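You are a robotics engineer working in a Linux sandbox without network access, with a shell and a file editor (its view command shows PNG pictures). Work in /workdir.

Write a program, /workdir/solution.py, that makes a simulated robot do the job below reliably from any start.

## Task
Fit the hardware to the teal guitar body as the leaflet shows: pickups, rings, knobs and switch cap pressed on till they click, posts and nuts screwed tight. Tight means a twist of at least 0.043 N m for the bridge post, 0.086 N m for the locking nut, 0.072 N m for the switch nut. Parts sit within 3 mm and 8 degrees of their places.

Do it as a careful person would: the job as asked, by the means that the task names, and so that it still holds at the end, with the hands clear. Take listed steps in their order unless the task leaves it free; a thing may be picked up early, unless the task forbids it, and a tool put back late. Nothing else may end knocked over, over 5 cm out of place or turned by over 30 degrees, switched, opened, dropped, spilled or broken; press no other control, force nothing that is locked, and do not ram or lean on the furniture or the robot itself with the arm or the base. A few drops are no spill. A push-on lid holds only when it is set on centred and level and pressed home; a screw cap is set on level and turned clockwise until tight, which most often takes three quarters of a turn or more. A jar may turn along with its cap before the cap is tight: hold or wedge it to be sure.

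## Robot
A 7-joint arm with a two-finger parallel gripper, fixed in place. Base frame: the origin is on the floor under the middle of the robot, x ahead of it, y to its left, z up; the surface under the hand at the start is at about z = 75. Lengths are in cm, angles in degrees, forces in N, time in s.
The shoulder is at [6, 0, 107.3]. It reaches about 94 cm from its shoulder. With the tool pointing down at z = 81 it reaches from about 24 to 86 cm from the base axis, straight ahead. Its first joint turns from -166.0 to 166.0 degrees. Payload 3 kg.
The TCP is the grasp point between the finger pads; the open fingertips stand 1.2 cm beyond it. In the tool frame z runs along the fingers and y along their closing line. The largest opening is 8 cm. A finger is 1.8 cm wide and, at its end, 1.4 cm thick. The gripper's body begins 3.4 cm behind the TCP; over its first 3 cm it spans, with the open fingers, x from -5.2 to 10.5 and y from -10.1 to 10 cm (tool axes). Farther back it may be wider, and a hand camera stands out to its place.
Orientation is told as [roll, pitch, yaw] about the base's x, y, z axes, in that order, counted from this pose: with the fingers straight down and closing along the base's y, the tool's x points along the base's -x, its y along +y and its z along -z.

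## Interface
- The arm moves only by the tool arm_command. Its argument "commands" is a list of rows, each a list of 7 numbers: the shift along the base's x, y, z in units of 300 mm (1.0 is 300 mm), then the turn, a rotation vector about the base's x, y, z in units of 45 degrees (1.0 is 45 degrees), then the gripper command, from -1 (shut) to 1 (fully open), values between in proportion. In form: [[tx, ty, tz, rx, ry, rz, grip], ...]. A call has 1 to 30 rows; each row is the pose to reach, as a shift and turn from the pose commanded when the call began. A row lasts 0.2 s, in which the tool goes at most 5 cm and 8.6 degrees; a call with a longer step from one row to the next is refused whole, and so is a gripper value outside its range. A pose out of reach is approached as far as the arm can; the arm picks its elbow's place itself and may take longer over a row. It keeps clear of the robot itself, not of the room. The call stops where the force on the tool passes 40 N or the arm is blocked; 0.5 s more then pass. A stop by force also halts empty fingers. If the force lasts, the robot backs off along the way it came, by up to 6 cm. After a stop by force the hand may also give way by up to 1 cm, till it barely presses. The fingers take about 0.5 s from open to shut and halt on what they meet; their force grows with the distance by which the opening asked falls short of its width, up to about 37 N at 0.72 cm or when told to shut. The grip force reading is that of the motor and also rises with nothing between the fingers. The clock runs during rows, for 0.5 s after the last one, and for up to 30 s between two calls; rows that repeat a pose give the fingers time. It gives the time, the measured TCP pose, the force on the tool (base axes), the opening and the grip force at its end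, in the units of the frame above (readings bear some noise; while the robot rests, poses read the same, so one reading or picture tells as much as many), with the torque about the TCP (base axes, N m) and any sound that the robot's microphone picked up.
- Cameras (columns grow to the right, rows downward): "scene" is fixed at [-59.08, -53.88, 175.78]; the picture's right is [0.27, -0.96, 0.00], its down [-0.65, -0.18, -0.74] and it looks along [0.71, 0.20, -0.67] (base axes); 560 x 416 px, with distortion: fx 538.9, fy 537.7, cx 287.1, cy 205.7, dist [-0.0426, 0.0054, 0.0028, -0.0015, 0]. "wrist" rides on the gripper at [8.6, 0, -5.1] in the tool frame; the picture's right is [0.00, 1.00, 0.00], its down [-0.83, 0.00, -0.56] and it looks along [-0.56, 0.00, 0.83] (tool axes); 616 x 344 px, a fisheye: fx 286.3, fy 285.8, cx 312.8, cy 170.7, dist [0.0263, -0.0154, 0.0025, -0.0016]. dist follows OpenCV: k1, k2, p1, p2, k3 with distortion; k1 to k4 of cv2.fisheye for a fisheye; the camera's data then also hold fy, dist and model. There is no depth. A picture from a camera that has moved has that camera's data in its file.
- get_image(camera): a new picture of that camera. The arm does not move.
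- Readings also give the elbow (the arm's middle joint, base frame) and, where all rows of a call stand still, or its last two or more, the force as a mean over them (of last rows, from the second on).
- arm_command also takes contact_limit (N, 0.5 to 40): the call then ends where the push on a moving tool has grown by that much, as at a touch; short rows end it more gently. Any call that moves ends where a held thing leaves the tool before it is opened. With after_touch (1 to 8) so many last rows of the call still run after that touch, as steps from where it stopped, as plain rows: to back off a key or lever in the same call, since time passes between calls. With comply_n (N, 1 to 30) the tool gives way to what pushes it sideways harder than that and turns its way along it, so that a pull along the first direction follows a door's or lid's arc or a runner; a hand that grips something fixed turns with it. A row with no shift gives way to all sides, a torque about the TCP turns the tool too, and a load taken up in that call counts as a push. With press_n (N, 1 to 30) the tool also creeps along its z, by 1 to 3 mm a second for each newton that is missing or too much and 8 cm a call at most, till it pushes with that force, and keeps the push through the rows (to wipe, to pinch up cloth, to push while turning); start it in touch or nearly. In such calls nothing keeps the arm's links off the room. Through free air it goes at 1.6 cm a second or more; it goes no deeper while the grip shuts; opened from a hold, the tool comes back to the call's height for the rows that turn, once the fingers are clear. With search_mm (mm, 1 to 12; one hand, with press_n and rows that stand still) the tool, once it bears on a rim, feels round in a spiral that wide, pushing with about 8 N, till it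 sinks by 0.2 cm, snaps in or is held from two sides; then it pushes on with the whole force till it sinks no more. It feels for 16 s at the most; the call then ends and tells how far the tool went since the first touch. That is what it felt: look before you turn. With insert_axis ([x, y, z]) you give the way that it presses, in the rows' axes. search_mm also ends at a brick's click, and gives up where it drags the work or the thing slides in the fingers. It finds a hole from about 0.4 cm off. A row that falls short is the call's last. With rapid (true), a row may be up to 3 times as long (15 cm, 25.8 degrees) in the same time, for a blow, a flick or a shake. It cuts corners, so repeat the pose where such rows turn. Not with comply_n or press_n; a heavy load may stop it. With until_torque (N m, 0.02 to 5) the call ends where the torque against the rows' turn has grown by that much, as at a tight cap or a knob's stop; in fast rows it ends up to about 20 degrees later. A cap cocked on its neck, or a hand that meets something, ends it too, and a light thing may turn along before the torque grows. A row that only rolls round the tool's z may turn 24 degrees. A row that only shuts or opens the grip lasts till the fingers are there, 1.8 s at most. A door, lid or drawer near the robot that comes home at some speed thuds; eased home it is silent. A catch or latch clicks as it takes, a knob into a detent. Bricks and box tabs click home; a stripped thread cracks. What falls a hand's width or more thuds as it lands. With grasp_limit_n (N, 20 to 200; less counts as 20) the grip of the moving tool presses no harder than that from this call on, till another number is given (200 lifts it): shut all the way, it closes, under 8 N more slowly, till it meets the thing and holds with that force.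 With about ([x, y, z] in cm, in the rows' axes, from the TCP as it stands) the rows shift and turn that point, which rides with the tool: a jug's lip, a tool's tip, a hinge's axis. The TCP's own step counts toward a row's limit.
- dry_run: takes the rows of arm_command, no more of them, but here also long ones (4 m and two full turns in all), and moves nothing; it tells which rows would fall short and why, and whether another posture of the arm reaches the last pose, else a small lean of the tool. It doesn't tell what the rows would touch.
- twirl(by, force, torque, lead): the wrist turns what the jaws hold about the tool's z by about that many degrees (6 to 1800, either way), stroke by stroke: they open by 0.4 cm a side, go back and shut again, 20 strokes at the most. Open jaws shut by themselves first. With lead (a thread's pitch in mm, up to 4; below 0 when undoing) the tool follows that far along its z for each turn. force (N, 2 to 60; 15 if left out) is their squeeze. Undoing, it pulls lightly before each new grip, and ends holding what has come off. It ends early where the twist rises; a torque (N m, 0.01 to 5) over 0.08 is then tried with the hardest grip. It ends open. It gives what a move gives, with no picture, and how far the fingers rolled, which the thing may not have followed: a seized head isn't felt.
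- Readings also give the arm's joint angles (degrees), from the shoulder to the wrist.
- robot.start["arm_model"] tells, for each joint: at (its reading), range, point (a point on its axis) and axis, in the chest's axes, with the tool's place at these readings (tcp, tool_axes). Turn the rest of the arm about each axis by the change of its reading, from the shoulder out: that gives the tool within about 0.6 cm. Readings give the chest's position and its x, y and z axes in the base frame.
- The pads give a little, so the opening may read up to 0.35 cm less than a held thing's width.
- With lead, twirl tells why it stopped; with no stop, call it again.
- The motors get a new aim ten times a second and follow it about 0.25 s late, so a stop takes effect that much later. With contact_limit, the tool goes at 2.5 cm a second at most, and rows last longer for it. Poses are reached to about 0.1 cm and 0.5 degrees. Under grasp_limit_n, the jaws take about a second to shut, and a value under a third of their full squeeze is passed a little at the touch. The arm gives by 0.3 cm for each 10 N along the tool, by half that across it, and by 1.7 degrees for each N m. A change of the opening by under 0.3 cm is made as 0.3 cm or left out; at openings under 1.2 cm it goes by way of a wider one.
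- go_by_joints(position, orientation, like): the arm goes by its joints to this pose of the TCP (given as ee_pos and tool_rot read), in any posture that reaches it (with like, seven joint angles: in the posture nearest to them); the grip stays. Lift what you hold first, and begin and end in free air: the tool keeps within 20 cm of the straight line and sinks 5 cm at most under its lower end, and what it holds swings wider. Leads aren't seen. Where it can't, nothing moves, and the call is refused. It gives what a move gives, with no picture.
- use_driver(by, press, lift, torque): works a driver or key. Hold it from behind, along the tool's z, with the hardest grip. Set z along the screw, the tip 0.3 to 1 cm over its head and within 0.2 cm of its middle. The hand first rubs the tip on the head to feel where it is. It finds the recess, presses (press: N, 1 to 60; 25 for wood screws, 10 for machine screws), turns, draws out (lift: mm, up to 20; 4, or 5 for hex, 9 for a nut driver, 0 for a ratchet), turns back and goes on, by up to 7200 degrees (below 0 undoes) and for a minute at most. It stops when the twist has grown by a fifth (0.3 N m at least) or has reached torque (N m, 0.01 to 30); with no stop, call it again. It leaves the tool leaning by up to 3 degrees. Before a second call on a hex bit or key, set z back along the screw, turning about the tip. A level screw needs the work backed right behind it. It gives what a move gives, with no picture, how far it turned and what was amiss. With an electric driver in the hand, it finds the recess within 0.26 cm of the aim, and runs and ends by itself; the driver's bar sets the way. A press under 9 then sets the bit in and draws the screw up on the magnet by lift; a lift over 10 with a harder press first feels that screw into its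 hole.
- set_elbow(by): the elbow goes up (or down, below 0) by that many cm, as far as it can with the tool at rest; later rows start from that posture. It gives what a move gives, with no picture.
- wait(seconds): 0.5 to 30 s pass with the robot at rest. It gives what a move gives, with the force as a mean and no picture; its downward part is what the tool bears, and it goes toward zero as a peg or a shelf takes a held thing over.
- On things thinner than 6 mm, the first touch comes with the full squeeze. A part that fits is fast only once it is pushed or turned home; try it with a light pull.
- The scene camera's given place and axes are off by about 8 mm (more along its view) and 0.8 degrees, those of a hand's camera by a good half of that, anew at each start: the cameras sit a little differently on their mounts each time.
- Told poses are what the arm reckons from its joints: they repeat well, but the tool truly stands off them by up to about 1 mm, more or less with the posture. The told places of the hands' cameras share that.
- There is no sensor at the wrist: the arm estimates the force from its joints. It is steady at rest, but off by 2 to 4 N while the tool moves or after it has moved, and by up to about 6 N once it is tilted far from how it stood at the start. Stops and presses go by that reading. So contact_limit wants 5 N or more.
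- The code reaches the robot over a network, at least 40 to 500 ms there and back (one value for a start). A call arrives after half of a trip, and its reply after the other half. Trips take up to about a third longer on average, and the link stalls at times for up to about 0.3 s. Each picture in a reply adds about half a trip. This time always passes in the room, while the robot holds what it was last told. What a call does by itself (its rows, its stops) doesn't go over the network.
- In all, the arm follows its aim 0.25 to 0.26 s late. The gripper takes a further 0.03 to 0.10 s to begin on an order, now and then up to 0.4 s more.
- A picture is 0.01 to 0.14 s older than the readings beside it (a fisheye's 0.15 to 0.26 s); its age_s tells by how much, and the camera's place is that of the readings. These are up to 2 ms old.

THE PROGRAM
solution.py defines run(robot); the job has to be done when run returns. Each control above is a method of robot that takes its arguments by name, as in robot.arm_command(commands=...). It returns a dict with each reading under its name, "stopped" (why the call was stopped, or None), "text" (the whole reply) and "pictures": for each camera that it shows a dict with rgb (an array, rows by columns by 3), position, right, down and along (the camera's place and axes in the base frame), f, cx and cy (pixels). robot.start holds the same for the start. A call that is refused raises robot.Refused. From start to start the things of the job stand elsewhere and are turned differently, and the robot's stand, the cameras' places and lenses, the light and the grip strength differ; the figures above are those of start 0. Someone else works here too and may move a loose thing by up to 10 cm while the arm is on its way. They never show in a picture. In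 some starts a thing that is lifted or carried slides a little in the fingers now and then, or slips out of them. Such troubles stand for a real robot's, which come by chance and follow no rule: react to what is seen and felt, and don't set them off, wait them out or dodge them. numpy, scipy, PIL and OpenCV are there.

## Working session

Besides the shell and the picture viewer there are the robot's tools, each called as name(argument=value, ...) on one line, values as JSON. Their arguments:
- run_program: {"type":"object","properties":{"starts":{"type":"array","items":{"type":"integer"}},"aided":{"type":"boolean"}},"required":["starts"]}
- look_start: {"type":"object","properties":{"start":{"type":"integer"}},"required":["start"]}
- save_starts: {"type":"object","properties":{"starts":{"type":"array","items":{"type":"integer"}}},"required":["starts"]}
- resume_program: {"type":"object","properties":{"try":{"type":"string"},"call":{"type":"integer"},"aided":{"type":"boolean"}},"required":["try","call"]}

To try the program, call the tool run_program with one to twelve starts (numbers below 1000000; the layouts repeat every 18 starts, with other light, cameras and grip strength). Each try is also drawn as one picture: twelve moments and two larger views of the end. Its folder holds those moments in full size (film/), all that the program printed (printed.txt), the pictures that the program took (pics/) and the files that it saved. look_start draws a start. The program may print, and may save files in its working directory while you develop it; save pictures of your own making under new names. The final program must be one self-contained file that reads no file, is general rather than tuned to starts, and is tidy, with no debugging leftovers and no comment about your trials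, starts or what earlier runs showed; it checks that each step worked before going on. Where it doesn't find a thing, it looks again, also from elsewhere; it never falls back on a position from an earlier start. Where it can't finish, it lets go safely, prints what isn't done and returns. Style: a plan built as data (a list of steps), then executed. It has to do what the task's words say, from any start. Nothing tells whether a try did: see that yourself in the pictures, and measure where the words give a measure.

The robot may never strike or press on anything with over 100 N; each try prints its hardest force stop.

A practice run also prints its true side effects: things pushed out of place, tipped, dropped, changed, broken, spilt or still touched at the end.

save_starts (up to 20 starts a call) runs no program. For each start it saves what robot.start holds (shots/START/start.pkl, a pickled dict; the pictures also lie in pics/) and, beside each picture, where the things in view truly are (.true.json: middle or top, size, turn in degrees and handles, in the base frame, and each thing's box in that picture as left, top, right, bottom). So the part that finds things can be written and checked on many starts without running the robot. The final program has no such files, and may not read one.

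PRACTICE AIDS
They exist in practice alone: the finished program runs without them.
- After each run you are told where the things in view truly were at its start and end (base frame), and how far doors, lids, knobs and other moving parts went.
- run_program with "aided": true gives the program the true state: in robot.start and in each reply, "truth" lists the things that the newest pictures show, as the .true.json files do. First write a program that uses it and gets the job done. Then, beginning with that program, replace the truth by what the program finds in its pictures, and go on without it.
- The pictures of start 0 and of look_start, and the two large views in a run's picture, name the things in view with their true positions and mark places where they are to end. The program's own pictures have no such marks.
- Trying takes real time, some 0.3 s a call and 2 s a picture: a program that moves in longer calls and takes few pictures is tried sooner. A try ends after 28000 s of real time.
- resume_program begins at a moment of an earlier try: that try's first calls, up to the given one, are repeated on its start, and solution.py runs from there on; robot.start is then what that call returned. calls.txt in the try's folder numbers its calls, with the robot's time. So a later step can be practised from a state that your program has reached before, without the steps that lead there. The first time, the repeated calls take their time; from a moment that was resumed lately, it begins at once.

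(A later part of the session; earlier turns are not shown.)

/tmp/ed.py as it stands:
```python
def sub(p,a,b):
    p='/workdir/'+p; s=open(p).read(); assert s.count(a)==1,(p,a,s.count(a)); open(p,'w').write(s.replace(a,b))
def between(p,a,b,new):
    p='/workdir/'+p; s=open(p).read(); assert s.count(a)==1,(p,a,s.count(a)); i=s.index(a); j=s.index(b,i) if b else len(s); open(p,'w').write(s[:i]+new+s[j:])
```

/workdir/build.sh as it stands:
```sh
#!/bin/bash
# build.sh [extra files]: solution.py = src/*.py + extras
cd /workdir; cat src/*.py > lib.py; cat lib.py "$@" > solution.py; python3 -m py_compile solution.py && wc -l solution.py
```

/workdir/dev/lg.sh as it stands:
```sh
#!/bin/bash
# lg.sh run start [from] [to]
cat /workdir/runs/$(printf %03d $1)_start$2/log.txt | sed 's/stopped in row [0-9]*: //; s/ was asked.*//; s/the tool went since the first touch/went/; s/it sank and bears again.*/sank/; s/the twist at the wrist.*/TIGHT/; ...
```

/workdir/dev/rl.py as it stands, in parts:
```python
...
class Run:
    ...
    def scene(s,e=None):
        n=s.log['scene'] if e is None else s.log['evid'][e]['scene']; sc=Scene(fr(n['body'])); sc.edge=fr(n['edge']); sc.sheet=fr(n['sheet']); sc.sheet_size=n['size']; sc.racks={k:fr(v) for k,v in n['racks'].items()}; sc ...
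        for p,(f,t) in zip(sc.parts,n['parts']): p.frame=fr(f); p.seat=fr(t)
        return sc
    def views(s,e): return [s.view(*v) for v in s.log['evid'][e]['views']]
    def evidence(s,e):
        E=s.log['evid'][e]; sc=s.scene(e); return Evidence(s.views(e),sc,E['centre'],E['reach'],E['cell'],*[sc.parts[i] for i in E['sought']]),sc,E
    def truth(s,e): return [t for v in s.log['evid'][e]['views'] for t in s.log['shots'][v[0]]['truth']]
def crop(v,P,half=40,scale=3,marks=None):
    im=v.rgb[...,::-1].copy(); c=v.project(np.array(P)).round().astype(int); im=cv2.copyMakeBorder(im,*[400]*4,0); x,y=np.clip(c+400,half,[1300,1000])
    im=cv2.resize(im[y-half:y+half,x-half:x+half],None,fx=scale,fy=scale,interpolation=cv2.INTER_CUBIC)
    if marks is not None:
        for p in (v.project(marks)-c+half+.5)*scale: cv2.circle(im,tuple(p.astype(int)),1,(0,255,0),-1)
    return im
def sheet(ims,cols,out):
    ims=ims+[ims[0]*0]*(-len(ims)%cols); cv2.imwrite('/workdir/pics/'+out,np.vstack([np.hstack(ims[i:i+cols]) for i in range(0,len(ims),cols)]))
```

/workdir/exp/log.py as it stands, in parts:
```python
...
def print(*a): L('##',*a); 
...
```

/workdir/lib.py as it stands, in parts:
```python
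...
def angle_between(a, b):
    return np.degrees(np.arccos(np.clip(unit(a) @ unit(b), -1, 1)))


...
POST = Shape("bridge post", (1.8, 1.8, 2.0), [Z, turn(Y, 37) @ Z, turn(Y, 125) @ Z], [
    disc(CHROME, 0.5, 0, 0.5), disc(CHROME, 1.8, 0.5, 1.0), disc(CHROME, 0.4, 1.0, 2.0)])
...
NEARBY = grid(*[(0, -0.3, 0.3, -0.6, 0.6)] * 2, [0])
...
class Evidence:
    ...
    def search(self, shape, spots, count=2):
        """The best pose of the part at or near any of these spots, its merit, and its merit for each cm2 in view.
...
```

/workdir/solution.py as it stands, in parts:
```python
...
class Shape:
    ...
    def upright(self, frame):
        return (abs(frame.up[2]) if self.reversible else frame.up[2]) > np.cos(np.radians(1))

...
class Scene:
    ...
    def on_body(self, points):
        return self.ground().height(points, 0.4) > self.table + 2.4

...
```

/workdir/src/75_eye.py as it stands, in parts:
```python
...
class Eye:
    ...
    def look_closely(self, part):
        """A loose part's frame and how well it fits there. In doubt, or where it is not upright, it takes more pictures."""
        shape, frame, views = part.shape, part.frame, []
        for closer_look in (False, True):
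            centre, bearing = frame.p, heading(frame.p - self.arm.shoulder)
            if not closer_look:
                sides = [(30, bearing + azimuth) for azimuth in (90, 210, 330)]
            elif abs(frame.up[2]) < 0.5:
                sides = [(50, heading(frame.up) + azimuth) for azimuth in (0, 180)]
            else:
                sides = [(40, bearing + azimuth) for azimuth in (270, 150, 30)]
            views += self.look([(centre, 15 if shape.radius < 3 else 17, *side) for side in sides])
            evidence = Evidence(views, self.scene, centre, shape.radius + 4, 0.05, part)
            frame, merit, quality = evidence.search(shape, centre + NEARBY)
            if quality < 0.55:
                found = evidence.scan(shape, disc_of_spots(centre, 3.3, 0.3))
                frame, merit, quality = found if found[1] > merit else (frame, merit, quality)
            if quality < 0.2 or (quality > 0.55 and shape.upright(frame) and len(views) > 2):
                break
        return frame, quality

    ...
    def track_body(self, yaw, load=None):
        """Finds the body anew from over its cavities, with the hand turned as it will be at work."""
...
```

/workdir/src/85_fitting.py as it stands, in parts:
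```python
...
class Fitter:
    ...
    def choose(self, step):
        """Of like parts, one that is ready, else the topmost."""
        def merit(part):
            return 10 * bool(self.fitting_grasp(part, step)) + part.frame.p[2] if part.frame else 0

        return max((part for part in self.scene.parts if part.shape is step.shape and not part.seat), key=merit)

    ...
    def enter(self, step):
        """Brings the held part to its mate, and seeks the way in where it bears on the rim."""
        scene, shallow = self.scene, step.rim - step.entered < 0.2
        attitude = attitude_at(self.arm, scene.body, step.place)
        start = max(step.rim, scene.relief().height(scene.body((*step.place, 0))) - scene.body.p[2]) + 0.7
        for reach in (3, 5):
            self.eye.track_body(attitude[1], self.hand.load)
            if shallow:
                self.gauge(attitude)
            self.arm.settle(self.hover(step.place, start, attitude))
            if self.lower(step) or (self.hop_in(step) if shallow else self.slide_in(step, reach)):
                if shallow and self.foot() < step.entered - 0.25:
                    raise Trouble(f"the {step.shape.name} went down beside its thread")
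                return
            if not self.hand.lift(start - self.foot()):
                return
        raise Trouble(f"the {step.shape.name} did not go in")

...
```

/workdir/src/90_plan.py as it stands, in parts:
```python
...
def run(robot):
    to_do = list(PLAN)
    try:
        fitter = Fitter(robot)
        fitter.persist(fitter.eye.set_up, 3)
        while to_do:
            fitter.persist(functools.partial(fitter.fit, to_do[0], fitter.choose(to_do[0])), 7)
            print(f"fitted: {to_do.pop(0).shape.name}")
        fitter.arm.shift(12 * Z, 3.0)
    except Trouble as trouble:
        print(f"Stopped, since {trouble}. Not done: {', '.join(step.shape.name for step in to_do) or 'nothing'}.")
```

run_program(starts=[64,65,66,67,69,70,71,72,74,77,81,86], aided=true)

```text
start 64: the program ran to its end; ended at 2582 s after 1046 calls; force stops 0; side effects: none; picture: runs/029_start64/film.png
truly, at the start (base frame, cm): teal guitar body middle [47.6, 12.5, 78.2], turned -90.0 degrees; tailpiece middle [47.7, -11.2, 75.5], turned 92.0 degrees; bridge middle [40.3, -29.7, 76.7], turned 151.0 degrees; switch plate middle [45.9, 52.0, 77.2], turned -100.0 degrees; bridge post middle [63.5, -13.2, 76.0], turned -46.0 degrees; bridge post middle [33.4, -16.1, 76.0], turned 130.0 degrees; locking nut middle [56.0, -15.9, 76.7], turned 10.0 degrees; locking nut middle [38.8, -15.2, 76.7], turned -106.0 degrees; chrome pickup middle [39.6, 54.8, 76.8], turned -10.0 degrees; black pickup middle [63.5, 53.4, 77.0], turned 108.0 degrees; pickup ring middle [62.4, 41.3, 76.5], turned -100.0 degrees; pickup ring middle [52.6, 54.4, 76.5], turned -170.0 degrees; switch nut middle [48.6, 39.1, 76.5], turned -1.0 degrees; switch cap middle [39.5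, 43.8, 76.7], turned 119.0 degrees; control knob middle [40.7, -22.4, 76.8], turned -5.0 degrees; control knob middle [58.4, -30.2, 76.3], turned -108.0 degrees
truly, at the end (base frame, cm): teal guitar body middle [46.4, 12.6, 78.2], turned -93.0 degrees; tailpiece middle [46.0, 2.9, 80.1], turned 87.0 degrees; bridge middle [46.2, 7.6, 80.9], turned -93.0 degrees; switch plate middle [55.5, 26.1, 79.3], turned -155.0 degrees; bridge post middle [42.5, 7.9, 80.3], turned -39.0 degrees; bridge post middle [49.9, 7.5, 80.3], turned 161.0 degrees; locking nut middle [41.9, 3.1, 81.3], turned 12.0 degrees; locking nut middle [50.1, 2.7, 81.3], turned -99.0 degrees; chrome pickup middle [46.9, 22.3, 79.3], turned -93.0 degrees; black pickup middle [46.4, 12.5, 79.3], turned 87.0 degrees; pickup ring middle [46.4, 12.5, 79.6], turned -93.0 degrees; pickup ring middle [46.9, 22.3, 79.6], turned 88.0 degrees; switch nut middle [55.5, 26.1, 79.7], turned -49.0 degrees; switch cap middle [55.5, 26.1, 81.5], turned 102.0 degrees; control knob middle [36.4, 6.9, 80.1], turned 11.0 degrees; control knob middle [38.1, -2.9, 80.1], turned -17.0 degrees
16 fitted, 3 troubles; END cpu 188 real 2929

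start 65: the program ran to its end; ended at 2269 s after 767 calls; force stops 0; side effects: none; picture: runs/029_start65/film.png
truly, at the start (base frame, cm): teal guitar body middle [46.0, -28.3, 78.2], turned -135.0 degrees; tailpiece middle [24.5, -61.8, 76.7], turned -135.0 degrees; bridge middle [35.9, -50.5, 75.6], turned -108.0 degrees; switch plate middle [69.2, 7.0, 77.2], turned -126.0 degrees; bridge post middle [8.3, -48.1, 77.1], turned 87.0 degrees; bridge post middle [24.4, -43.5, 77.1], turned 124.0 degrees; locking nut middle [25.2, -68.2, 75.6], turned -81.0 degrees; locking nut middle [14.9, -53.8, 76.7], turned 81.0 degrees; chrome pickup middle [81.5, -13.2, 77.2], turned 29.0 degrees; black pickup middle [59.7, 4.9, 77.0], turned 67.0 degrees; pickup ring middle [73.8, -8.7, 76.5], turned -49.0 degrees; pickup ring middle [73.6, 2.4, 76.5], turned -127.0 degrees; switch nut middle [65.8, -7.2, 75.9], turned -47.0 degrees; switch cap middle [65.9, 10.5, 76.7], turned 154.0 degrees; control knob middle [20.6, -50.2, 76.8], turned 19.0 degrees; control knob middle [19.9, -41.9, 76.8], turned -58.0 degrees
truly, at the end (base frame, cm): teal guitar body middle [45.6, -28.4, 78.2], turned -135.0 degrees; tailpiece middle [38.7, -35.2, 80.1], turned -135.0 degrees; bridge middle [42.1, -31.9, 80.9], turned 45.0 degrees; switch plate middle [61.4, -24.7, 79.3], turned -180.0 degrees; bridge post middle [44.7, -34.5, 80.3], turned 121.0 degrees; bridge post middle [39.5, -29.2, 80.3], turned 145.0 degrees; locking nut middle [35.8, -32.3, 81.3], turned -5.0 degrees; locking nut middle [41.6, -38.1, 81.3], turned 105.0 degrees; chrome pickup middle [52.5, -21.6, 79.3], turned 44.0 degrees; black pickup middle [45.5, -28.5, 79.3], turned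 44.0 degrees; pickup ring middle [45.5, -28.5, 79.6], turned -136.0 degrees; pickup ring middle [52.5, -21.6, 79.6], turned -136.0 degrees; switch nut middle [61.4, -24.6, 79.7], turned 26.0 degrees; switch cap middle [61.4, -24.6, 81.5], turned 89.0 degrees; control knob middle [30.2, -28.9, 80.1], turned 47.0 degrees; control knob middle [28.9, -34.2, 80.1], turned -31.0 degrees
16 fitted, 1 troubles; END cpu 133 real 2704

start 66: the program ran to its end; ended at 2279 s after 862 calls; force stops 1, the hardest at 40 N; side effects: none; picture: runs/029_start66/film.png
truly, at the start (base frame, cm): teal guitar body middle [35.4, 38.9, 78.2], turned -45.0 degrees; tailpiece middle [69.2, 13.5, 76.7], turned -109.0 degrees; bridge middle [65.6, 20.6, 76.8], turned -45.0 degrees; switch plate middle [2.9, 60.1, 77.2], turned -48.0 degrees; bridge post middle [58.0, 29.3, 75.7], turned 37.0 degrees; bridge post middle [63.4, 11.2, 77.1], turned 53.0 degrees; locking nut middle [58.8, 10.7, 76.7], turned 163.0 degrees; locking nut middle [54.0, 23.5, 75.6], turned 96.0 degrees; chrome pickup middle [24.5, 65.1, 77.2], turned 100.0 degrees; black pickup middle [16.4, 78.3, 77.1], turned 4.0 degrees; pickup ring middle [14.7, 59.1, 76.5], turned -48.0 degrees; pickup ring middle [9.1, 65.3, 76.5], turned -48.0 degrees; switch nut middle [2.0, 56.5, 76.5], turned 2.0 degrees; switch cap middle [6.3, 55.6, 76.7], turned 68.0 degrees; control knob middle [47.0, 12.7, 76.8], turned -123.0 degrees; control knob middle [61.5, 4.9, 76.3], turned 54.0 degrees
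truly, at the end (base frame, cm): teal guitar body middle [35.0, 39.0, 78.2], turned -45.0 degrees; tailpiece middle [41.9, 32.1, 80.1], turned 134.0 degrees; bridge middle [38.5, 35.5, 80.9], turned -45.0 degrees; switch plate middle [31.3, 54.8, 79.3], turned -96.0 degrees; bridge post middle [35.9, 32.9, 80.3], turned 63.0 degrees; bridge post middle [41.1, 38.1, 80.3], turned 90.0 degrees; locking nut middle [44.8, 35.0, 81.3], turned -172.0 degrees; locking nut middle [39.0, 29.2, 81.3], turned -7.0 degrees; chrome pickup middle [28.2, 45.9, 79.3], turned 134.0 degrees; black pickup middle [35.1, 38.9, 79.3], turned 134.0 degrees; pickup ring middle [28.2, 45.9, 79.6], turned -45.0 degrees; pickup ring middle [35.1, 38.9, 79.6], turned -45.0 degrees; switch nut middle [31.3, 54.8, 79.7], turned -36.0 degrees; switch cap middle [31.3, 54.8, 81.5], turned -29.0 degrees; control knob middle [32.4, 27.8, 80.1], turned -93.0 degrees; control knob middle [35.6, 23.7, 80.1], turned 151.0 degrees
16 fitted, 0 troubles; END cpu 145 real 2674

start 67: the program ran to its end; ended at 2282 s after 829 calls; force stops 0; side effects: none; picture: runs/029_start67/film.png
truly, at the start (base frame, cm): teal guitar body middle [52.6, 17.5, 78.2], turned -90.0 degrees; tailpiece middle [61.0, -21.4, 76.7], turned -90.0 degrees; bridge middle [67.9, -5.0, 75.6], turned 92.0 degrees; switch plate middle [47.8, 57.3, 77.2], turned -97.0 degrees; bridge post middle [49.1, -6.9, 75.9], turned 28.0 degrees; bridge post middle [37.0, -20.5, 75.7], turned -130.0 degrees; locking nut middle [48.8, -25.3, 75.6], turned -153.0 degrees; locking nut middle [56.9, -6.7, 75.6], turned -5.0 degrees; chrome pickup middle [66.3, 46.8, 77.2], turned -43.0 degrees; black pickup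 middle [67.1, 59.6, 77.0], turned 57.0 degrees; pickup ring middle [55.4, 45.3, 76.5], turned -164.0 degrees; pickup ring middle [54.1, 58.1, 76.5], turned 160.0 degrees; switch nut middle [45.7, 42.4, 75.4], turned 68.0 degrees; switch cap middle [49.4, 49.9, 76.7], turned -75.0 degrees; control knob middle [53.3, -11.6, 76.8], turned -68.0 degrees; control knob middle [40.7, -7.9, 76.8], turned 44.0 degrees
truly, at the end (base frame, cm): teal guitar body middle [52.4, 17.2, 78.2], turned -90.0 degrees; tailpiece middle [52.4, 7.5, 80.1], turned -91.0 degrees; bridge middle [52.4, 12.2, 80.9], turned -90.0 degrees; switch plate middle [60.9, 31.0, 79.3], turned -152.0 degrees; bridge post middle [56.1, 12.3, 80.3], turned 34.0 degrees; bridge post middle [48.7, 12.3, 80.3], turned -129.0 degrees; locking nut middle [56.4, 7.5, 81.3], turned -79.0 degrees; locking nut middle [48.2, 7.5, 81.3], turned -113.0 degrees; chrome pickup middle [52.5, 26.9, 79.3], turned -90.0 degrees; black pickup middle [52.4, 17.1, 79.3], turned 90.0 degrees; pickup ring middle [52.4, 17.1, 79.6], turned 90.0 degrees; pickup ring middle [52.5, 26.9, 79.6], turned 90.0 degrees; switch nut middle [60.9, 31.0, 79.7], turned -11.0 degrees; switch cap middle [60.9, 31.0, 81.5], turned 134.0 degrees; control knob middle [44.7, 1.4, 80.1], turned -54.0 degrees; control knob middle [41.9, 6.0, 80.1], turned 57.0 degrees
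16 fitted, 0 troubles; END cpu 140 real 2613

start 69: the program ran to its end; ended at 2662 s after 952 calls; force stops 0; side effects: none; picture: runs/029_start69/film.png
truly, at the start (base frame, cm): teal guitar body middle [47.6, 12.5, 78.2], turned -90.0 degrees; tailpiece middle [55.3, -29.4, 76.7], turned -107.0 degrees; bridge middle [45.5, -12.8, 76.8], turned -95.0 degrees; switch plate middle [40.1, 48.9, 77.2], turned -92.0 degrees; bridge post middle [56.8, -24.5, 77.1], turned 170.0 degrees; bridge post middle [56.3, -12.1, 75.7], turned -3.0 degrees; locking nut middle [63.2, -12.8, 75.6], turned -117.0 degrees; locking nut middle [46.2, -24.7, 76.7], turned 98.0 degrees; chrome pickup middle [58.2, 38.8, 77.2], turned -82.0 degrees; black pickup middle [63.3, 49.4, 77.1], turned 94.0 degrees; pickup ring middle [48.0, 40.0, 76.5], turned -92.0 degrees; pickup ring middle [38.3, 48.0, 76.5], turned -93.0 degrees; switch nut middle [36.6, 53.4, 75.9], turned -17.0 degrees; switch cap middle [41.2, 36.8, 76.7], turned -1.0 degrees; control knob middle [37.0, -19.6, 76.8], turned -70.0 degrees; control knob middle [42.4, -29.4, 76.3], turned -152.0 degrees
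truly, at the end (base frame, cm): teal guitar body middle [47.1, 12.3, 78.2], turned -91.0 degrees; tailpiece middle [47.0, 2.6, 80.1], turned -91.0 degrees; bridge middle [47.1, 7.4, 80.9], turned -91.0 degrees; switch plate middle [55.8, 26.1, 79.3], turned -149.0 degrees; bridge post middle [50.7, 7.3, 80.3], turned -162.0 degrees; bridge post middle [43.3, 7.5, 80.3], turned -16.0 degrees; locking nut middle [42.8, 2.7, 81.3], turned -57.0 degrees; locking nut middle [51.0, 2.5, 81.3], turned 114.0 degrees; chrome pickup middle [47.3, 22.0, 79.3], turned -90.0 degrees; black pickup middle [47.1, 12.2, 79.3], turned -91.0 degrees; pickup ring middle [47.3, 22.0, 79.6], turned -91.0 degrees; pickup ring middle [47.1, 12.2, 79.6], turned 89.0 degrees; switch nut middle [55.7, 26.1, 79.7], turned -47.0 degrees; switch cap middle [55.7, 26.1, 81.5], turned 134.0 degrees; control knob middle [36.5, 1.2, 80.1], turned -39.0 degrees; control knob middle [39.2, -3.5, 80.1], turned -47.0 degrees
16 fitted, 0 troubles; END cpu 155 real 2991

start 70: the program ran to its end; ended at 2250 s after 777 calls; force stops 0; side effects: none; picture: runs/029_start70/film.png
truly, at the start (base frame, cm): teal guitar body middle [52.6, 12.5, 78.2], turned -90.0 degrees; tailpiece middle [62.5, -30.6, 76.4], turned -159.0 degrees; bridge middle [43.1, -30.0, 75.6], turned 90.0 degrees; switch plate middle [44.0, 49.2, 77.2], turned -87.0 degrees; bridge post middle [52.0, -29.0, 77.1], turned 16.0 degrees; bridge post middle [36.5, -21.2, 75.7], turned -162.0 degrees; locking nut middle [42.0, -27.2, 76.7], turned 101.0 degrees; locking nut middle [54.9, -21.5, 76.7], turned -149.0 degrees; chrome pickup middle [64.0, 38.6, 77.2], turned -92.0 degrees; black pickup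 middle [64.0, 49.5, 77.2], turned 36.0 degrees; pickup ring middle [52.5, 40.9, 76.5], turned -87.0 degrees; pickup ring middle [52.1, 49.2, 76.5], turned -87.0 degrees; switch nut middle [51.2, 55.0, 75.3], turned 173.0 degrees; switch cap middle [39.8, 51.8, 76.7], turned -131.0 degrees; control knob middle [39.8, -16.1, 76.8], turned 162.0 degrees; control knob middle [44.9, -11.9, 76.4], turned 117.0 degrees
truly, at the end (base frame, cm): teal guitar body middle [52.2, 12.3, 78.2], turned -90.0 degrees; tailpiece middle [52.2, 2.6, 80.1], turned -90.0 degrees; bridge middle [52.2, 7.4, 80.9], turned 90.0 degrees; switch plate middle [60.7, 26.1, 79.3], turned -138.0 degrees; bridge post middle [55.9, 7.4, 80.3], turned 49.0 degrees; bridge post middle [48.5, 7.4, 80.3], turned 161.0 degrees; locking nut middle [56.3, 2.6, 81.3], turned 120.0 degrees; locking nut middle [48.1, 2.6, 81.3], turned -146.0 degrees; chrome pickup middle [52.3, 22.0, 79.3], turned -90.0 degrees; black pickup middle [52.3, 12.2, 79.3], turned -90.0 degrees; pickup ring middle [52.3, 12.2, 79.6], turned -90.0 degrees; pickup ring middle [52.3, 22.0, 79.6], turned -90.0 degrees; switch nut middle [60.7, 26.2, 79.7], turned 73.0 degrees; switch cap middle [60.7, 26.2, 81.5], turned 103.0 degrees; control knob middle [42.4, 6.3, 80.1], turned -172.0 degrees; control knob middle [44.6, -3.5, 80.1], turned 30.0 degrees
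16 fitted, 1 troubles; END cpu 130 real 2605

start 71: the program ran to its end; ended at 2326 s after 826 calls; force stops 0; side effects: none; picture: runs/029_start71/film.png
truly, at the start (base frame, cm): teal guitar body middle [47.6, 12.5, 78.2], turned -90.0 degrees; tailpiece middle [56.6, -29.6, 76.3], turned 65.0 degrees; bridge middle [61.3, -20.6, 76.8], turned -97.0 degrees; switch plate middle [40.5, 50.4, 77.2], turned -92.0 degrees; bridge post middle [52.3, -22.9, 77.1], turned -36.0 degrees; bridge post middle [35.8, -28.0, 76.0], turned 53.0 degrees; locking nut middle [44.4, -20.5, 76.7], turned -43.0 degrees; locking nut middle [33.6, -15.7, 75.6], turned -40.0 degrees; chrome pickup middle [40.5, 36.5, 76.8], turned -95.0 degrees; black pickup middle [58.2, 49.5, 77.2], turned -92.0 degrees; pickup ring middle [50.1, 40.4, 76.5], turned 6.0 degrees; pickup ring middle [34.7, 45.2, 76.5], turned -115.0 degrees; switch nut middle [59.2, 54.2, 75.9], turned -20.0 degrees; switch cap middle [42.5, 45.4, 76.7], turned 3.0 degrees; control knob middle [39.4, -11.9, 76.3], turned -174.0 degrees; control knob middle [46.1, -15.0, 76.8], turned -116.0 degrees
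truly, at the end (base frame, cm): teal guitar body middle [47.2, 13.0, 78.2], turned -91.0 degrees; tailpiece middle [47.2, 3.3, 80.1], turned 89.0 degrees; bridge middle [47.2, 8.0, 80.9], turned -91.0 degrees; switch plate middle [55.9, 26.8, 79.3], turned -148.0 degrees; bridge post middle [50.9, 8.0, 80.3], turned -21.0 degrees; bridge post middle [43.5, 8.1, 80.3], turned 104.0 degrees; locking nut middle [51.3, 3.2, 81.3], turned -33.0 degrees; locking nut middle [43.1, 3.3, 81.3], turned -33.0 degrees; chrome pickup middle [47.4, 22.7, 79.3], turned 90.0 degrees; black pickup middle [47.3, 12.9, 79.3], turned -91.0 degrees; pickup ring middle [47.4, 22.7, 79.6], turned -91.0 degrees; pickup ring middle [47.3, 12.9, 79.6], turned -91.0 degrees; switch nut middle [55.8, 26.8, 79.7], turned -174.0 degrees; switch cap middle [55.8, 26.8, 81.5], turned 104.0 degrees; control knob middle [39.5, -2.8, 80.1], turned -91.0 degrees; control knob middle [37.4, 7.0, 80.1], turned -97.0 degrees
16 fitted, 0 troubles; END cpu 144 real 2721

start 72: the program ran to its end; ended at 2487 s after 817 calls; force stops 1, the hardest at 40 N; side effects: none; picture: runs/029_start72/film.png
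truly, at the start (base frame, cm): teal guitar body middle [38.9, -21.2, 78.2], turned -135.0 degrees; tailpiece middle [16.6, -59.1, 76.7], turned -172.0 degrees; bridge middle [19.4, -52.0, 76.8], turned -129.0 degrees; switch plate middle [60.5, 11.0, 77.2], turned -135.0 degrees; bridge post middle [14.9, -43.2, 77.1], turned 142.0 degrees; bridge post middle [25.5, -48.1, 77.1], turned 58.0 degrees; locking nut middle [2.2, -40.3, 76.7], turned 19.0 degrees; locking nut middle [6.4, -36.8, 76.7], turned -35.0 degrees; chrome pickup middle [68.8, -13.6, 77.1], turned -169.0 degrees; black pickup middle [75.0, -6.9, 77.2], turned -121.0 degrees; pickup ring middle [56.2, -0.4, 76.5], turned -16.0 degrees; pickup ring middle [70.2, 7.9, 76.3], turned -56.0 degrees; switch nut middle [66.1, 14.0, 75.4], turned 113.0 degrees; switch cap middle [68.5, -4.4, 76.7], turned -46.0 degrees; control knob middle [19.1, -41.0, 76.8], turned -28.0 degrees; control knob middle [3.5, -45.9, 76.8], turned -157.0 degrees
truly, at the end (base frame, cm): teal guitar body middle [38.4, -20.7, 78.2], turned -137.0 degrees; tailpiece middle [31.4, -27.5, 80.1], turned -137.0 degrees; bridge middle [34.9, -24.2, 80.9], turned -137.0 degrees; switch plate middle [54.3, -17.3, 79.3], turned 166.0 degrees; bridge post middle [37.4, -26.8, 80.3], turned -177.0 degrees; bridge post middle [32.3, -21.5, 80.3], turned 87.0 degrees; locking nut middle [34.2, -30.4, 81.3], turned 52.0 degrees; locking nut middle [28.6, -24.5, 81.3], turned -14.0 degrees; chrome pickup middle [45.5, -14.1, 79.3], turned -136.0 degrees; black pickup middle [38.4, -20.9, 79.3], turned -136.0 degrees; pickup ring middle [45.5, -14.1, 79.6], turned -137.0 degrees; pickup ring middle [38.4, -20.9, 79.6], turned -136.0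 degrees; switch nut middle [54.3, -17.3, 79.7], turned 33.0 degrees; switch cap middle [54.3, -17.3, 81.5], turned 88.0 degrees; control knob middle [23.1, -21.0, 80.1], turned -2.0 degrees; control knob middle [27.3, -17.9, 80.1], turned -110.0 degrees
16 fitted, 2 troubles; END cpu 146 real 2808

start 74: the program ran to its end; ended at 2668 s after 1098 calls; force stops 0; side effects: none; picture: runs/029_start74/film.png
truly, at the start (base frame, cm): teal guitar body middle [31.8, 42.5, 78.2], turned -45.0 degrees; tailpiece middle [64.0, 18.9, 76.7], turned 146.0 degrees; bridge middle [62.1, 24.2, 76.8], turned -45.0 degrees; switch plate middle [-0.2, 64.1, 77.2], turned -44.0 degrees; bridge post middle [51.7, 19.9, 77.1], turned -58.0 degrees; bridge post middle [71.3, 26.8, 75.7], turned 144.0 degrees; locking nut middle [44.7, 17.4, 76.7], turned -75.0 degrees; locking nut middle [46.1, 5.7, 75.6], turned 152.0 degrees; chrome pickup middle [22.7, 70.6, 77.2], turned -143.0 degrees; black pickup middle [13.8, 62.1, 77.2], turned -118.0 degrees; pickup ring middle [-5.8, 62.4, 76.1], turned 30.0 degrees; pickup ring middle [1.9, 72.6, 76.3], turned -78.0 degrees; switch nut middle [3.5, 50.9, 75.3], turned 6.0 degrees; switch cap middle [11.8, 78.2, 76.7], turned 32.0 degrees; control knob middle [47.0, 23.1, 76.3], turned -124.0 degrees; control knob middle [56.4, 9.8, 76.8], turned -54.0 degrees
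truly, at the end (base frame, cm): teal guitar body middle [31.8, 42.0, 78.2], turned -45.0 degrees; tailpiece middle [38.7, 35.1, 80.1], turned 135.0 degrees; bridge middle [35.3, 38.5, 80.9], turned -45.0 degrees; switch plate middle [28.1, 57.8, 79.3], turned -94.0 degrees; bridge post middle [37.9, 41.2, 80.3], turned -35.0 degrees; bridge post middle [32.6, 36.0, 80.3], turned 179.0 degrees; locking nut middle [41.6, 38.0, 81.3], turned -71.0 degrees; locking nut middle [35.7, 32.3, 81.3], turned 162.0 degrees; chrome pickup middle [25.0, 48.9, 79.3], turned 135.0 degrees; black pickup middle [31.9, 42.0, 79.3], turned 135.0 degrees; pickup ring middle [31.9, 42.0, 79.6], turned -46.0 degrees; pickup ring middle [25.0, 48.9, 79.6], turned 135.0 degrees; switch nut middle [28.0, 57.8, 79.7], turned -2.0 degrees; switch cap middle [28.0, 57.8, 81.5], turned -179.0 degrees; control knob middle [32.4, 26.7, 80.1], turned -120.0 degrees; control knob middle [29.1, 30.8, 80.1], turned -21.0 degrees
16 fitted, 3 troubles; END cpu 169 real 3005

start 77: the program ran to its end; ended at 1984 s after 681 calls; force stops 0; side effects: none; picture: runs/029_start77/film.png
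truly, at the start (base frame, cm): teal guitar body middle [42.6, 12.5, 78.2], turned -90.0 degrees; tailpiece middle [31.2, -18.3, 76.7], turned -31.0 degrees; bridge middle [51.0, -21.8, 76.8], turned -90.0 degrees; switch plate middle [34.9, 50.3, 77.2], turned -89.0 degrees; bridge post middle [57.4, -15.6, 77.1], turned -113.0 degrees; bridge post middle [46.8, -28.3, 77.1], turned -157.0 degrees; locking nut middle [41.1, -28.7, 76.7], turned 101.0 degrees; locking nut middle [39.2, -11.5, 75.6], turned 56.0 degrees; chrome pickup middle [54.0, 40.0, 77.2], turned 125.0 degrees; black pickup middle [54.7, 53.4, 77.2], turned 103.0 degrees; pickup ring middle [44.5, 39.8, 76.5], turned -178.0 degrees; pickup ring middle [40.3, 53.5, 76.5], turned -10.0 degrees; switch nut middle [33.5, 40.8, 76.5], turned 151.0 degrees; switch cap middle [33.6, 55.3, 75.5], turned 89.0 degrees; control knob middle [53.6, -25.1, 76.8], turned 98.0 degrees; control knob middle [51.2, -17.8, 76.8], turned 50.0 degrees
truly, at the end (base frame, cm): teal guitar body middle [42.2, 12.9, 78.2], turned -91.0 degrees; tailpiece middle [42.1, 3.2, 80.1], turned 89.0 degrees; bridge middle [42.2, 7.9, 80.9], turned -91.0 degrees; switch plate middle [50.8, 26.7, 79.3], turned -150.0 degrees; bridge post middle [38.5, 8.0, 80.3], turned -105.0 degrees; bridge post middle [45.9, 7.9, 80.3], turned -123.0 degrees; locking nut middle [46.2, 3.1, 81.3], turned 117.0 degrees; locking nut middle [38.0, 3.2, 81.3], turned -56.0 degrees; chrome pickup middle [42.4, 22.5, 79.3], turned 89.0 degrees; black pickup middle [42.3, 12.7, 79.3], turned 90.0 degrees; pickup ring middle [42.3, 12.7, 79.6], turned 89.0 degrees; pickup ring middle [42.4, 22.5, 79.6], turned -91.0 degrees; switch nut middle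 [50.8, 26.6, 79.7], turned 73.0 degrees; switch cap middle [50.8, 26.6, 81.5], turned -95.0 degrees; control knob middle [31.7, 1.7, 80.1], turned 130.0 degrees; control knob middle [32.4, 6.9, 80.1], turned 41.0 degrees
16 fitted, 0 troubles; END cpu 116 real 2507

start 81: the program ran to its end; ended at 2548 s after 965 calls; force stops 0; side effects: none; picture: runs/029_start81/film.png
truly, at the start (base frame, cm): teal guitar body middle [47.6, 7.5, 78.2], turned -90.0 degrees; tailpiece middle [59.4, -33.8, 76.7], turned -17.0 degrees; bridge middle [53.5, -23.8, 76.8], turned 57.0 degrees; switch plate middle [41.0, 45.6, 77.2], turned -94.0 degrees; bridge post middle [48.6, -35.3, 76.0], turned 162.0 degrees; bridge post middle [43.4, -20.5, 77.1], turned -56.0 degrees; locking nut middle [40.6, -35.1, 75.6], turned -128.0 degrees; locking nut middle [53.5, -14.9, 75.6], turned -83.0 degrees; chrome pickup middle [61.8, 34.0, 77.2], turned 168.0 degrees; black pickup middle [58.6, 44.2, 77.2], turned -94.0 degrees; pickup ring middle [42.4, 35.3, 76.5], turned 116.0 degrees; pickup ring middle [52.2, 34.4, 76.5], turned -4.0 degrees; switch nut middle [57.6, 49.5, 75.9], turned -6.0 degrees; switch cap middle [33.5, 42.7, 75.5], turned -105.0 degrees; control knob middle [37.1, -16.9, 76.3], turned -109.0 degrees; control knob middle [41.5, -29.3, 76.8], turned -58.0 degrees
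truly, at the end (base frame, cm): teal guitar body middle [47.1, 7.3, 78.2], turned -91.0 degrees; tailpiece middle [47.0, -2.4, 80.1], turned 90.0 degrees; bridge middle [47.1, 2.3, 80.9], turned 89.0 degrees; switch plate middle [55.7, 21.0, 79.3], turned -146.0 degrees; bridge post middle [43.4, 2.4, 80.3], turned -158.0 degrees; bridge post middle [50.8, 2.3, 80.3], turned -25.0 degrees; locking nut middle [42.9, -2.4, 81.3], turned -49.0 degrees; locking nut middle [51.1, -2.5, 81.3], turned -59.0 degrees; chrome pickup middle [47.3, 16.9, 79.3], turned 90.0 degrees; black pickup middle [47.1, 7.1, 79.3], turned -90.0 degrees; pickup ring middle [47.1, 7.1, 79.6], turned 90.0 degrees; pickup ring middle [47.3, 16.9, 79.6], turned -90.0 degrees; switch nut middle [55.7, 21.0, 79.7], turned -47.0 degrees; switch cap middle [55.7, 21.0, 81.5], turned 93.0 degrees; control knob middle [36.6, -3.9, 80.1], turned -90.0 degrees; control knob middle [37.3, 1.2, 80.1], turned -17.0 degrees
16 fitted, 2 troubles; END cpu 195 real 2861

start 86: the program ran to its end; ended at 2193 s after 846 calls; force stops 1, the hardest at 40 N; side effects: none; picture: runs/029_start86/film.png
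truly, at the start (base frame, cm): teal guitar body middle [42.6, 7.5, 78.2], turned -90.0 degrees; tailpiece middle [29.3, -22.1, 76.7], turned -140.0 degrees; bridge middle [57.0, -33.2, 76.6], turned 146.0 degrees; switch plate middle [35.0, 45.5, 77.2], turned -90.0 degrees; bridge post middle [51.0, -18.7, 75.9], turned 14.0 degrees; bridge post middle [45.8, -32.9, 77.1], turned -179.0 degrees; locking nut middle [50.5, -35.4, 76.7], turned 58.0 degrees; locking nut middle [41.8, -34.2, 76.7], turned 170.0 degrees; chrome pickup middle [52.7, 36.8, 77.2], turned -90.0 degrees; black pickup middle [58.1, 43.2, 77.1], turned -107.0 degrees; pickup ring middle [43.1, 36.8, 76.5], turned -90.0 degrees; pickup ring middle [43.1, 45.2, 76.5], turned -90.0 degrees; switch nut middle [40.3, 50.3, 75.3], turned 89.0 degrees; switch cap middle [50.4, 43.7, 76.7], turned -83.0 degrees; control knob middle [40.9, -28.1, 76.8], turned 178.0 degrees; control knob middle [44.2, -18.7, 76.3], turned -110.0 degrees
truly, at the end (base frame, cm): teal guitar body middle [42.3, 8.0, 78.2], turned -91.0 degrees; tailpiece middle [42.3, -1.7, 80.1], turned -91.0 degrees; bridge middle [42.3, 3.1, 80.9], turned 90.0 degrees; switch plate middle [51.0, 21.8, 79.3], turned -148.0 degrees; bridge post middle [38.6, 3.1, 80.3], turned 13.0 degrees; bridge post middle [46.0, 3.0, 80.3], turned -133.0 degrees; locking nut middle [38.2, -1.7, 81.3], turned 85.0 degrees; locking nut middle [46.4, -1.8, 81.3], turned -150.0 degrees; chrome pickup middle [42.5, 17.7, 79.3], turned -91.0 degrees; black pickup middle [42.4, 7.9, 79.3], turned 89.0 degrees; pickup ring middle [42.5, 17.7, 79.6], turned -90.0 degrees; pickup ring middle [42.4, 7.9, 79.6], turned -91.0 degrees; switch nut middle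 [51.0, 21.8, 79.7], turned -35.0 degrees; switch cap middle [51.0, 21.8, 81.5], turned 104.0 degrees; control knob middle [31.8, -3.2, 80.1], turned -143.0 degrees; control knob middle [34.6, -7.8, 80.1], turned 164.0 degrees
16 fitted, 1 troubles; END cpu 139 real 2630
```

```bash
cd /workdir; grep -h "## *trouble" runs/029_*/log.txt | cut -c8-80 | sort | uniq -c; grep -h -o "the twist.*" runs/029_*/log.txt | sed 's/\[.*//' | sort | uniq -c | sort -rn | head -8; sed -i 's/02\[278\]/029/' dev/st1.py; python3 dev/st1.py | tail -8; grep -rh -o "the twist at the wrist[^\"]*" runs/0[01]*/printed.txt runs/0[01]*/log.txt 2>/dev/null | awk 'length>70' | cut -c1-260 | sort | uniq -c | sort -rn | head -4; ./build.sh; grep -n "print\|open(\|truth\|#" solution.py | grep -v "# ---" | head
```

```text
      1 ##   trouble: stopped in row 3: the held thing left the tool; the command
      1 ##   trouble: the black pickup did not go in
      1 ##   trouble: the bridge post was not between the fingers as expected
      1 ##   trouble: the bridge was not between the fingers as expected
      1 ##   trouble: the chrome pickup did not go in
      1 ##   trouble: the force on the tool passed its limit at 40 N (the reading
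      3 ##   trouble: the held thing left the tool; the commanded pose is now the
      2 ##   trouble: the jaws are shut, and hold nothing
      2 ##   trouble: the locking nut was not between the fingers as expected
     60 the twist at the wrist rose to the torque asked for 
('bridge post', 'tight') 24 [[1.39 1.52 1.65 1.74 1.86]
 [1.46 1.53 1.67 1.74 1.86]]
('locking nut', 'force') 1 [[3.31]
 [2.91]]
('locking nut', 'tight') 24 [[2.83 2.9  3.04 3.13 3.16]
 [2.84 2.95 3.02 3.12 3.13]]
('switch nut', 'tight') 12 [[1.52 1.52 1.6  1.67 1.77]
 [1.47 1.49 1.54 1.65 1.7 ]]
      1 the twist at the wrist rose to the torque asked for [107   7 -93 168  30  14 -59]
      1 the twist at the wrist rose to the torque asked for [ 52   6 -33 166  14   8   5]
      1 the twist at the wrist rose to the torque asked for [ 33  16 -14 147  12  18   8]
      1 the twist at the wrist rose to the torque asked for [ 22  28   6 124  -6  28 -25]
2092 solution.py
1899:                print(f"  trouble: {trouble}")
1909:                print(f"  trouble: {trouble}")
2089:            print(f"fitted: {to_do.pop(0).shape.name}")
2092:        print(f"Stopped, since {trouble}. Not done: {', '.join(step.shape.name for step in to_do) or 'nothing'}.")
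```

```bash
cd /workdir; for s in 64 65 70 72 74 81 86; do dev/lg.sh 29 $s | grep -v "settle" | grep -B7 "trouble: the jaws are\|did not go in" | cut -c1-125 | sed "s/^/$s/"; done
```

```text
64 1411 track [0.01 0.01] -0.33 yaw -90 n 82 held true-est [0.12 0.02 0.4 ] tilt 0
64 1419 touch True tips 1.48 foot 0.07
64 1421 #497 press_n=6,comply_n=2,insert_axis=[0, 0, -1] [10.77 -0.02 2.08] F [-0. 1. -1.] w 3.74 
64 1424 touch True tips 0.87 foot -0.53
64 1425 #500 press_n=6,comply_n=2,insert_axis=[0, 0, -1] [10.76 -0.04 2.06] F [-1. -0. 4.] w 3.74 
64 1433 #501 press_n=5,search_mm=5,insert_axis=[0, 0, -1] [10.69 0.09 2.08] F [-1. -0. 4.] w 3.74 went: [-0.13, -0.09, 0.0] san
64 1436 touch True tips 0.88 foot -0.56
64 1437 ## trouble: the chrome pickup did not go in
74 603 touch True tips 1.83 foot 0.48
74 608 touch True tips 1.85 foot 0.50
74 614 touch True tips 1.84 foot 0.49
74 619 touch True tips 1.81 foot 0.46
74 619 hops 12 True
74 619 entered h 0.46 off [ 0.07 -0.17]
74 624 #275 by=360,force=15,lead=0.5,torque=0.085 [-3.74 3.58 2.09] F [-1. -1. 1.] w 0.0 0.0 the jaws are shut, and hold nothin
74 624 ## trouble: the jaws are shut, and hold nothing
74--
74 663 touch True tips 1.37 foot 0.03
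74 663 gauge dz 0.03
74 674 touch True tips 1.86 foot 0.49
74 679 touch True tips 1.80 foot 0.43
74 679 hops 3 True
74 679 entered h 0.43 off [-0. 0.13]
74 685 #313 by=360,force=15,lead=0.5,torque=0.085 [-3.83 3.79 1.99] F [-1. -0. 1.] w 0.0 0.0 the jaws are shut, and hold nothin
74 685 ## trouble: the jaws are shut, and hold nothing
86 1331 track [0.08 0.04] -0.03 yaw -90 n 85 held true-est [0.19 0.03 0.44] tilt 1
86 1343 touch True tips 1.05 foot -0.31
86 1344 #448 press_n=6,comply_n=2,insert_axis=[0, 0, -1] [ 0.93 -0.07 2.03] F [-0. -2. 1.] w 3.74 
86 1346 touch True tips 0.83 foot -0.53
86 1348 #451 press_n=6,comply_n=2,insert_axis=[0, 0, -1] [ 0.93 -0.08 2.03] F [ 0. -2. 4.] w 3.74 
86 1352 #452 press_n=5,search_mm=5,insert_axis=[0, 0, -1] [ 0.88 -0.19 2.01] F [-2. -1. 5.] w 3.74 went: [0.09, -0.05, 0.0] san
86 1354 touch True tips 0.81 foot -0.53
86 1356 ## trouble: the black pickup did not go in
```

```bash
cd /workdir; dev/lg.sh 29 74 545 960 | grep -v "settle\|lead=\|by=-" | cut -c1-115 | head -52; grep -h -A0 "hops" runs/02[789]_*/log.txt | awk '{print $3,$4}' | sort -n | uniq -c | tr '\n' ';'
```

```text
 580 hops 36 False
 584 track [-0.14 0.06] 0.17 yaw -90 n 88 held true-est [ 0.49 -0.07 0.31] tilt 30
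 591 touch True tips 1.35 foot 0.15
 591 gauge dz 0.15
 598 touch True tips 1.83 foot 0.48
 603 touch True tips 1.83 foot 0.48
 608 touch True tips 1.85 foot 0.50
 614 touch True tips 1.84 foot 0.49
 619 touch True tips 1.81 foot 0.46
 619 hops 12 True
 619 entered h 0.46 off [ 0.07 -0.17]
 624 ## trouble: the jaws are shut, and hold nothing
 628 FIT bridge post (-3.8, 3.7) call 278 cpu 104
 630 track [ 0. -0.05] 0.01 yaw -90 n 88 
 641 close e10 bridge post at [-3.8 5.4 1. ] r43 tilt 0 TRUE tilt 37 err [0.1 0.1 0.1] q 0.73
 641 grasp pitch 0 roll 0 w 0.4 open 3.2 part in tool [0. 0. 1.45]
 651 width 0.26
 656 track [0.01 0.03] -0.02 yaw -90 n 88 held true-est [ 0.14 -0.04 0.12] tilt 31
 663 touch True tips 1.37 foot 0.03
 663 gauge dz 0.03
 674 touch True tips 1.86 foot 0.49
 679 touch True tips 1.80 foot 0.43
 679 hops 3 True
 679 entered h 0.43 off [-0. 0.13]
 685 ## trouble: the jaws are shut, and hold nothing
 689 FIT bridge post (-3.8, 3.7) call 316 cpu 106
 690 track [0.03 0.01] 0.08 yaw -90 n 88 
 702 close e11 bridge post at [-3.1 5.5 1. ] r43 tilt 0 TRUE tilt 125 err [ 0.1 -0. 0.3] q 0.71
 702 grasp pitch 0 roll 0 w 0.4 open 3.2 part in tool [0. 0. 1.45]
 715 ## trouble: the bridge post was not between the fingers as expected
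 718 FIT bridge post (-3.8, 3.7) call 333 cpu 106
 720 track [-0.01 0.02] -0.09 yaw -90 n 88 
 740 close e13 bridge post at [-2.2 5.8 0.7] r43 tilt 125 TRUE tilt 126 err [ 0. -0.1 0.1] q 0.93
 740 grasp pitch -24 roll 0 w 1.8 open 2.5 part in tool [-0.32 -0. 1.1 ]
 756 touch True tips 0.38 
 758 width 1.65
 760 set down at [-29.5 0.1 -1.2] r51 pitch 52 tilt 49
 774 touch True tips -2.28 foot -3.03
 798 close e15 bridge post at [-29. -0.3 -2.1] r52 tilt 37 TRUE tilt 36 err [ 0. -0. -0.] q 0.89
 798 grasp pitch 32 roll -0 w 1.8 open 3.2 part in tool [-0.54 0. 0.5 ]
 813 touch True tips -2.74 
 815 width 1.68
 818 set down at [-28.7 0.4 -1.6] r51 pitch -4 tilt 1
 829 touch True tips -2.98 foot -3.25
 844 close e16 bridge post at [-28.9 -0.1 -2. ] r51 tilt 0 TRUE tilt 0 err [ 0. -0. 0.1] q 0.88
 844 grasp pitch 0 roll 0 w 0.4 open 3.2 part in tool [0. 0. 1.45]
 858 width 0.3
 864 track [-0.02 -0.1 ] 0.06 yaw -90 n 87 held true-est [-0.04 -0.03 -0.02] tilt 0
 872 touch True tips 1.20 foot -0.04
 872 gauge dz -0.04
 882 touch True tips 1.60 foot 0.40
 882 entered h 0.40 off [0.06 0.04]
     13  ;      4 3 True;      1 4 True;      1 8 True;      1 11 True;      1 12 True;      1 30 True;      3 36 False;      1 42 False;      1 44 False;
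```

```bash
cd /workdir/dev; cat > t16.py <<'E'
from rl import *
ims=[]
for run,st,e in ((29,74,10),(29,74,11),(28,38,3)):
    r=Run(run,st); ev,sc,E=r.evidence(e); p=sc.parts[E['sought'][0]]
    t=min((t for t in r.truth(e) if t['name']=='bridge post'),key=lambda t:np.linalg.norm(t['centre']-E['centre']))
    print(run,st,e,'centre off',E['centre']-t['centre'],'true tilt',t['tilt'],len(E['views']))
    f,m,q=ev.search(POST,E['centre']+NEARBY); print('  search',f.p-t['centre'],round(angle_between(f.up,Z)),round(m,2),round(q,2))
    f2,m,q=ev.search(POST,np.array(t['centre'])+NEARBY); print('  at true',f2.p-t['centre'],round(angle_between(f2.up,Z)),round(m,2),round(q,2))
    f2,m,q=ev.search(POST,f.p+NEARBY); print('  again',f2.p-t['centre'],round(angle_between(f2.up,Z)),round(m,2),round(q,2))
    for v in r.views(e)[:3]: ims.append(crop(v,np.array(t['centre']),35,3))
sheet(ims,6,'post.png')
E
OMP_NUM_THREADS=1 python3 t16.py
```

```text
29 74 10 centre off [1.33 1.39 0.6 ] true tilt 37 3
  search [0.12 0.1  0.06] 0 8.22 0.73
  at true [0.13 0.1  0.06] 0 8.56 0.75
  again [0.12 0.1  0.04] 0 8.49 0.75
29 74 11 centre off [1.81 0.66 0.68] true tilt 125 3
  search [ 0.09 -0.03  0.32] 0 8.06 0.71
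  at true [ 0.04 -0.02  0.05] 125 8.18 0.78
  again [ 0.04 -0.03  0.05] 125 8.28 0.79
28 38 3 centre off [0.6  2.06 0.1 ] true tilt 37 3
  search [0.11 0.1  0.04] 0 8.85 0.78
  at true [0.08 0.09 0.04] 0 8.86 0.78
  again [0.12 0.12 0.05] 0 8.75 0.77
```

```bash
cd /workdir; grep -A12 "hops .* False" runs/02[2789]_*/log.txt | grep "hops\|track\|entered\|trouble\|gauge" | sed 's/runs.//; s/.log.txt//; s/  */ /g' | cut -c1-120
```

```text
022_start44: 992 hops 38 False
022_start44- 996 track [-0.05 0.03] 0.01 yaw -90 n 87 held true-est [ 0.22 -0.02 0.01] tilt 180
022_start44- 1002 gauge dz 0.01
022_start44: 1092 hops 38 False
022_start44- 1094 ## trouble: the locking nut did not go in
022_start44- 1146 track [ 0. -0.] -0.02 yaw -90 n 85 held true-est [ 0.18 -0.03 -0.06] tilt 180
022_start44- 1153 gauge dz -0.10
022_start44: 1239 hops 36 False
022_start44- 1243 track [0.01 0.02] 0.00 yaw -90 n 82 held true-est [ 0.18 -0.01 0.06] tilt 180
022_start44- 1250 gauge dz -0.00
022_start44: 1337 hops 36 False
022_start44- 1338 ## trouble: the locking nut did not go in
027_start38: 1824 hops 36 False
027_start38- 1830 track [0.27 0. ] 0.68 yaw -91 n 85 held true-est [-0.25 -0.04 0.26] tilt 0
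027_start38- 1838 gauge dz 0.26
027_start38- 1856 entered h 0.75 off [0.05 0. ]
028_start38: 238 hops 36 False
028_start38- 242 track [0.05 0.08] 0.28 yaw -90 n 86 held true-est [ 0.2 -0.09 0.33] tilt 1
028_start38- 250 gauge dz 0.32
028_start38- 287 hops 11 True
028_start38- 287 entered h 0.08 off [-0.21 0.38]
028_start38- 313 ## trouble: the jaws are shut, and hold nothing
028_start68: 1812 hops 44 False
028_start68- 1817 track [0.14 0.19] 0.87 yaw -91 n 82 held true-est [ 0.41 -0.04 0.12] tilt 1
028_start68- 1824 gauge dz 0.05
029_start69: 2102 hops 42 False
029_start69- 2107 track [-0.34 0.07] -0.28 yaw -90 n 81 held true-est [ 0.15 0. -0.03] tilt 0
029_start69- 2115 gauge dz 0.01
029_start69- 2132 entered h 0.79 off [-0.01 0.03]
029_start74: 580 hops 36 False
029_start74- 584 track [-0.14 0.06] 0.17 yaw -90 n 88 held true-est [ 0.49 -0.07 0.31] tilt 30
029_start74- 591 gauge dz 0.15
029_start74- 619 hops 12 True
029_start74- 619 entered h 0.46 off [ 0.07 -0.17]
```

```bash
cd /tmp; cat > e4.py <<'E'
from ed import *
sub('src/85_fitting.py','''        for reach in (3, 5):
            self.eye.track_body(attitude[1], self.hand.load)
            if shallow:
''','''        for again, reach in enumerate((3, 5)):
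            self.eye.track_body(attitude[1], self.hand.load)
            if shallow or (again and step.tips > 0):
''')
sub('src/75_eye.py','''            if quality < 0.2 or (quality > 0.55 and shape.upright(frame) and len(views) > 2):
''','''            plain = quality > 0.55 and shape.upright(frame) and len(views) > 2 and not self.scene.on_body(frame.p)
            if plain or quality < 0.2:
''')
sub('src/75_eye.py','''"""A loose part's frame and how well it fits there. In doubt, or where it is not upright, it takes more pictures."""''','''"""A loose part's frame and how well it fits there. It takes more pictures unless the part plainly stands ready."""''')
sub('src/90_plan.py','fitter.choose(to_do[0])), 7)','fitter.choose(to_do[0])), 10)')
E
python3 e4.py; cd /workdir; ./build.sh; python3 -c "import solution; print(len(solution.PLAN))"; tail -32 solution.py; cp solution.py final_v1.py
```

```text
2093 solution.py
16
            raise Trouble(f"the {step.shape.name} is not home")


# ---------------------------------------------------------------- the plan

PLAN = [
    *(Step(POST, place, Thread(0.5, 0.085), rim=0.55, entered=0.47, home=0.08, tips=1.25, pin=0.4) for place in BUSHINGS),
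    Step(TAILPIECE, (STUDS[0][0], 0), LAID, rim=2.2, entered=0.8, home=0.33, tips=0.3),
    *(Step(LOCKING_NUT, place, Thread(0.9, 0.12), rim=2.2, entered=2.15, home=1.45, tips=0.3) for place in STUDS),
    Step(BRIDGE, (BUSHINGS[0][0], 0), LAID, rim=2.1, entered=1.45, home=1.07, tips=0.25),
    Step(CHROME_PICKUP, (NECK_CAVITY, 0), PRESSED, rim=0.0, entered=-0.55, home=-1.0, tips=1.35),
    Step(BLACK_PICKUP, (BRIDGE_CAVITY, 0), PRESSED, rim=0.0, entered=-0.55, home=-1.0, tips=1.35),
    *(Step(RING, (x, 0), PRESSED, rim=1.2, entered=0.5, home=0.05, tips=0.25, straddle=4.2)
      for x in (NECK_CAVITY, BRIDGE_CAVITY)),
    Step(PLATE, SWITCH, LAID, rim=0.85, entered=0.5, home=0.0, tips=-0.15, straddle=1.9),
    Step(SWITCH_NUT, SWITCH, Thread(1.0, 0.11), rim=0.85, entered=0.8, home=0.2, tips=0.15, straddle=1.25),
    Step(CAP, SWITCH, PRESSED, rim=2.3, entered=2.05, home=1.4, tips=0.5),
    *(Step(KNOB, place, PRESSED, rim=1.15, entered=0.8, home=0.2, tips=0.35) for place in POTS),
]


def run(robot):
    to_do = list(PLAN)
    try:
        fitter = Fitter(robot)
        fitter.persist(fitter.eye.set_up, 3)
        while to_do:
            fitter.persist(functools.partial(fitter.fit, to_do[0], fitter.choose(to_do[0])), 10)
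            print(f"fitted: {to_do.pop(0).shape.name}")
        fitter.arm.shift(12 * Z, 3.0)
    except Trouble as trouble:
        print(f"Stopped, since {trouble}. Not done: {', '.join(step.shape.name for step in to_do) or 'nothing'}.")
```

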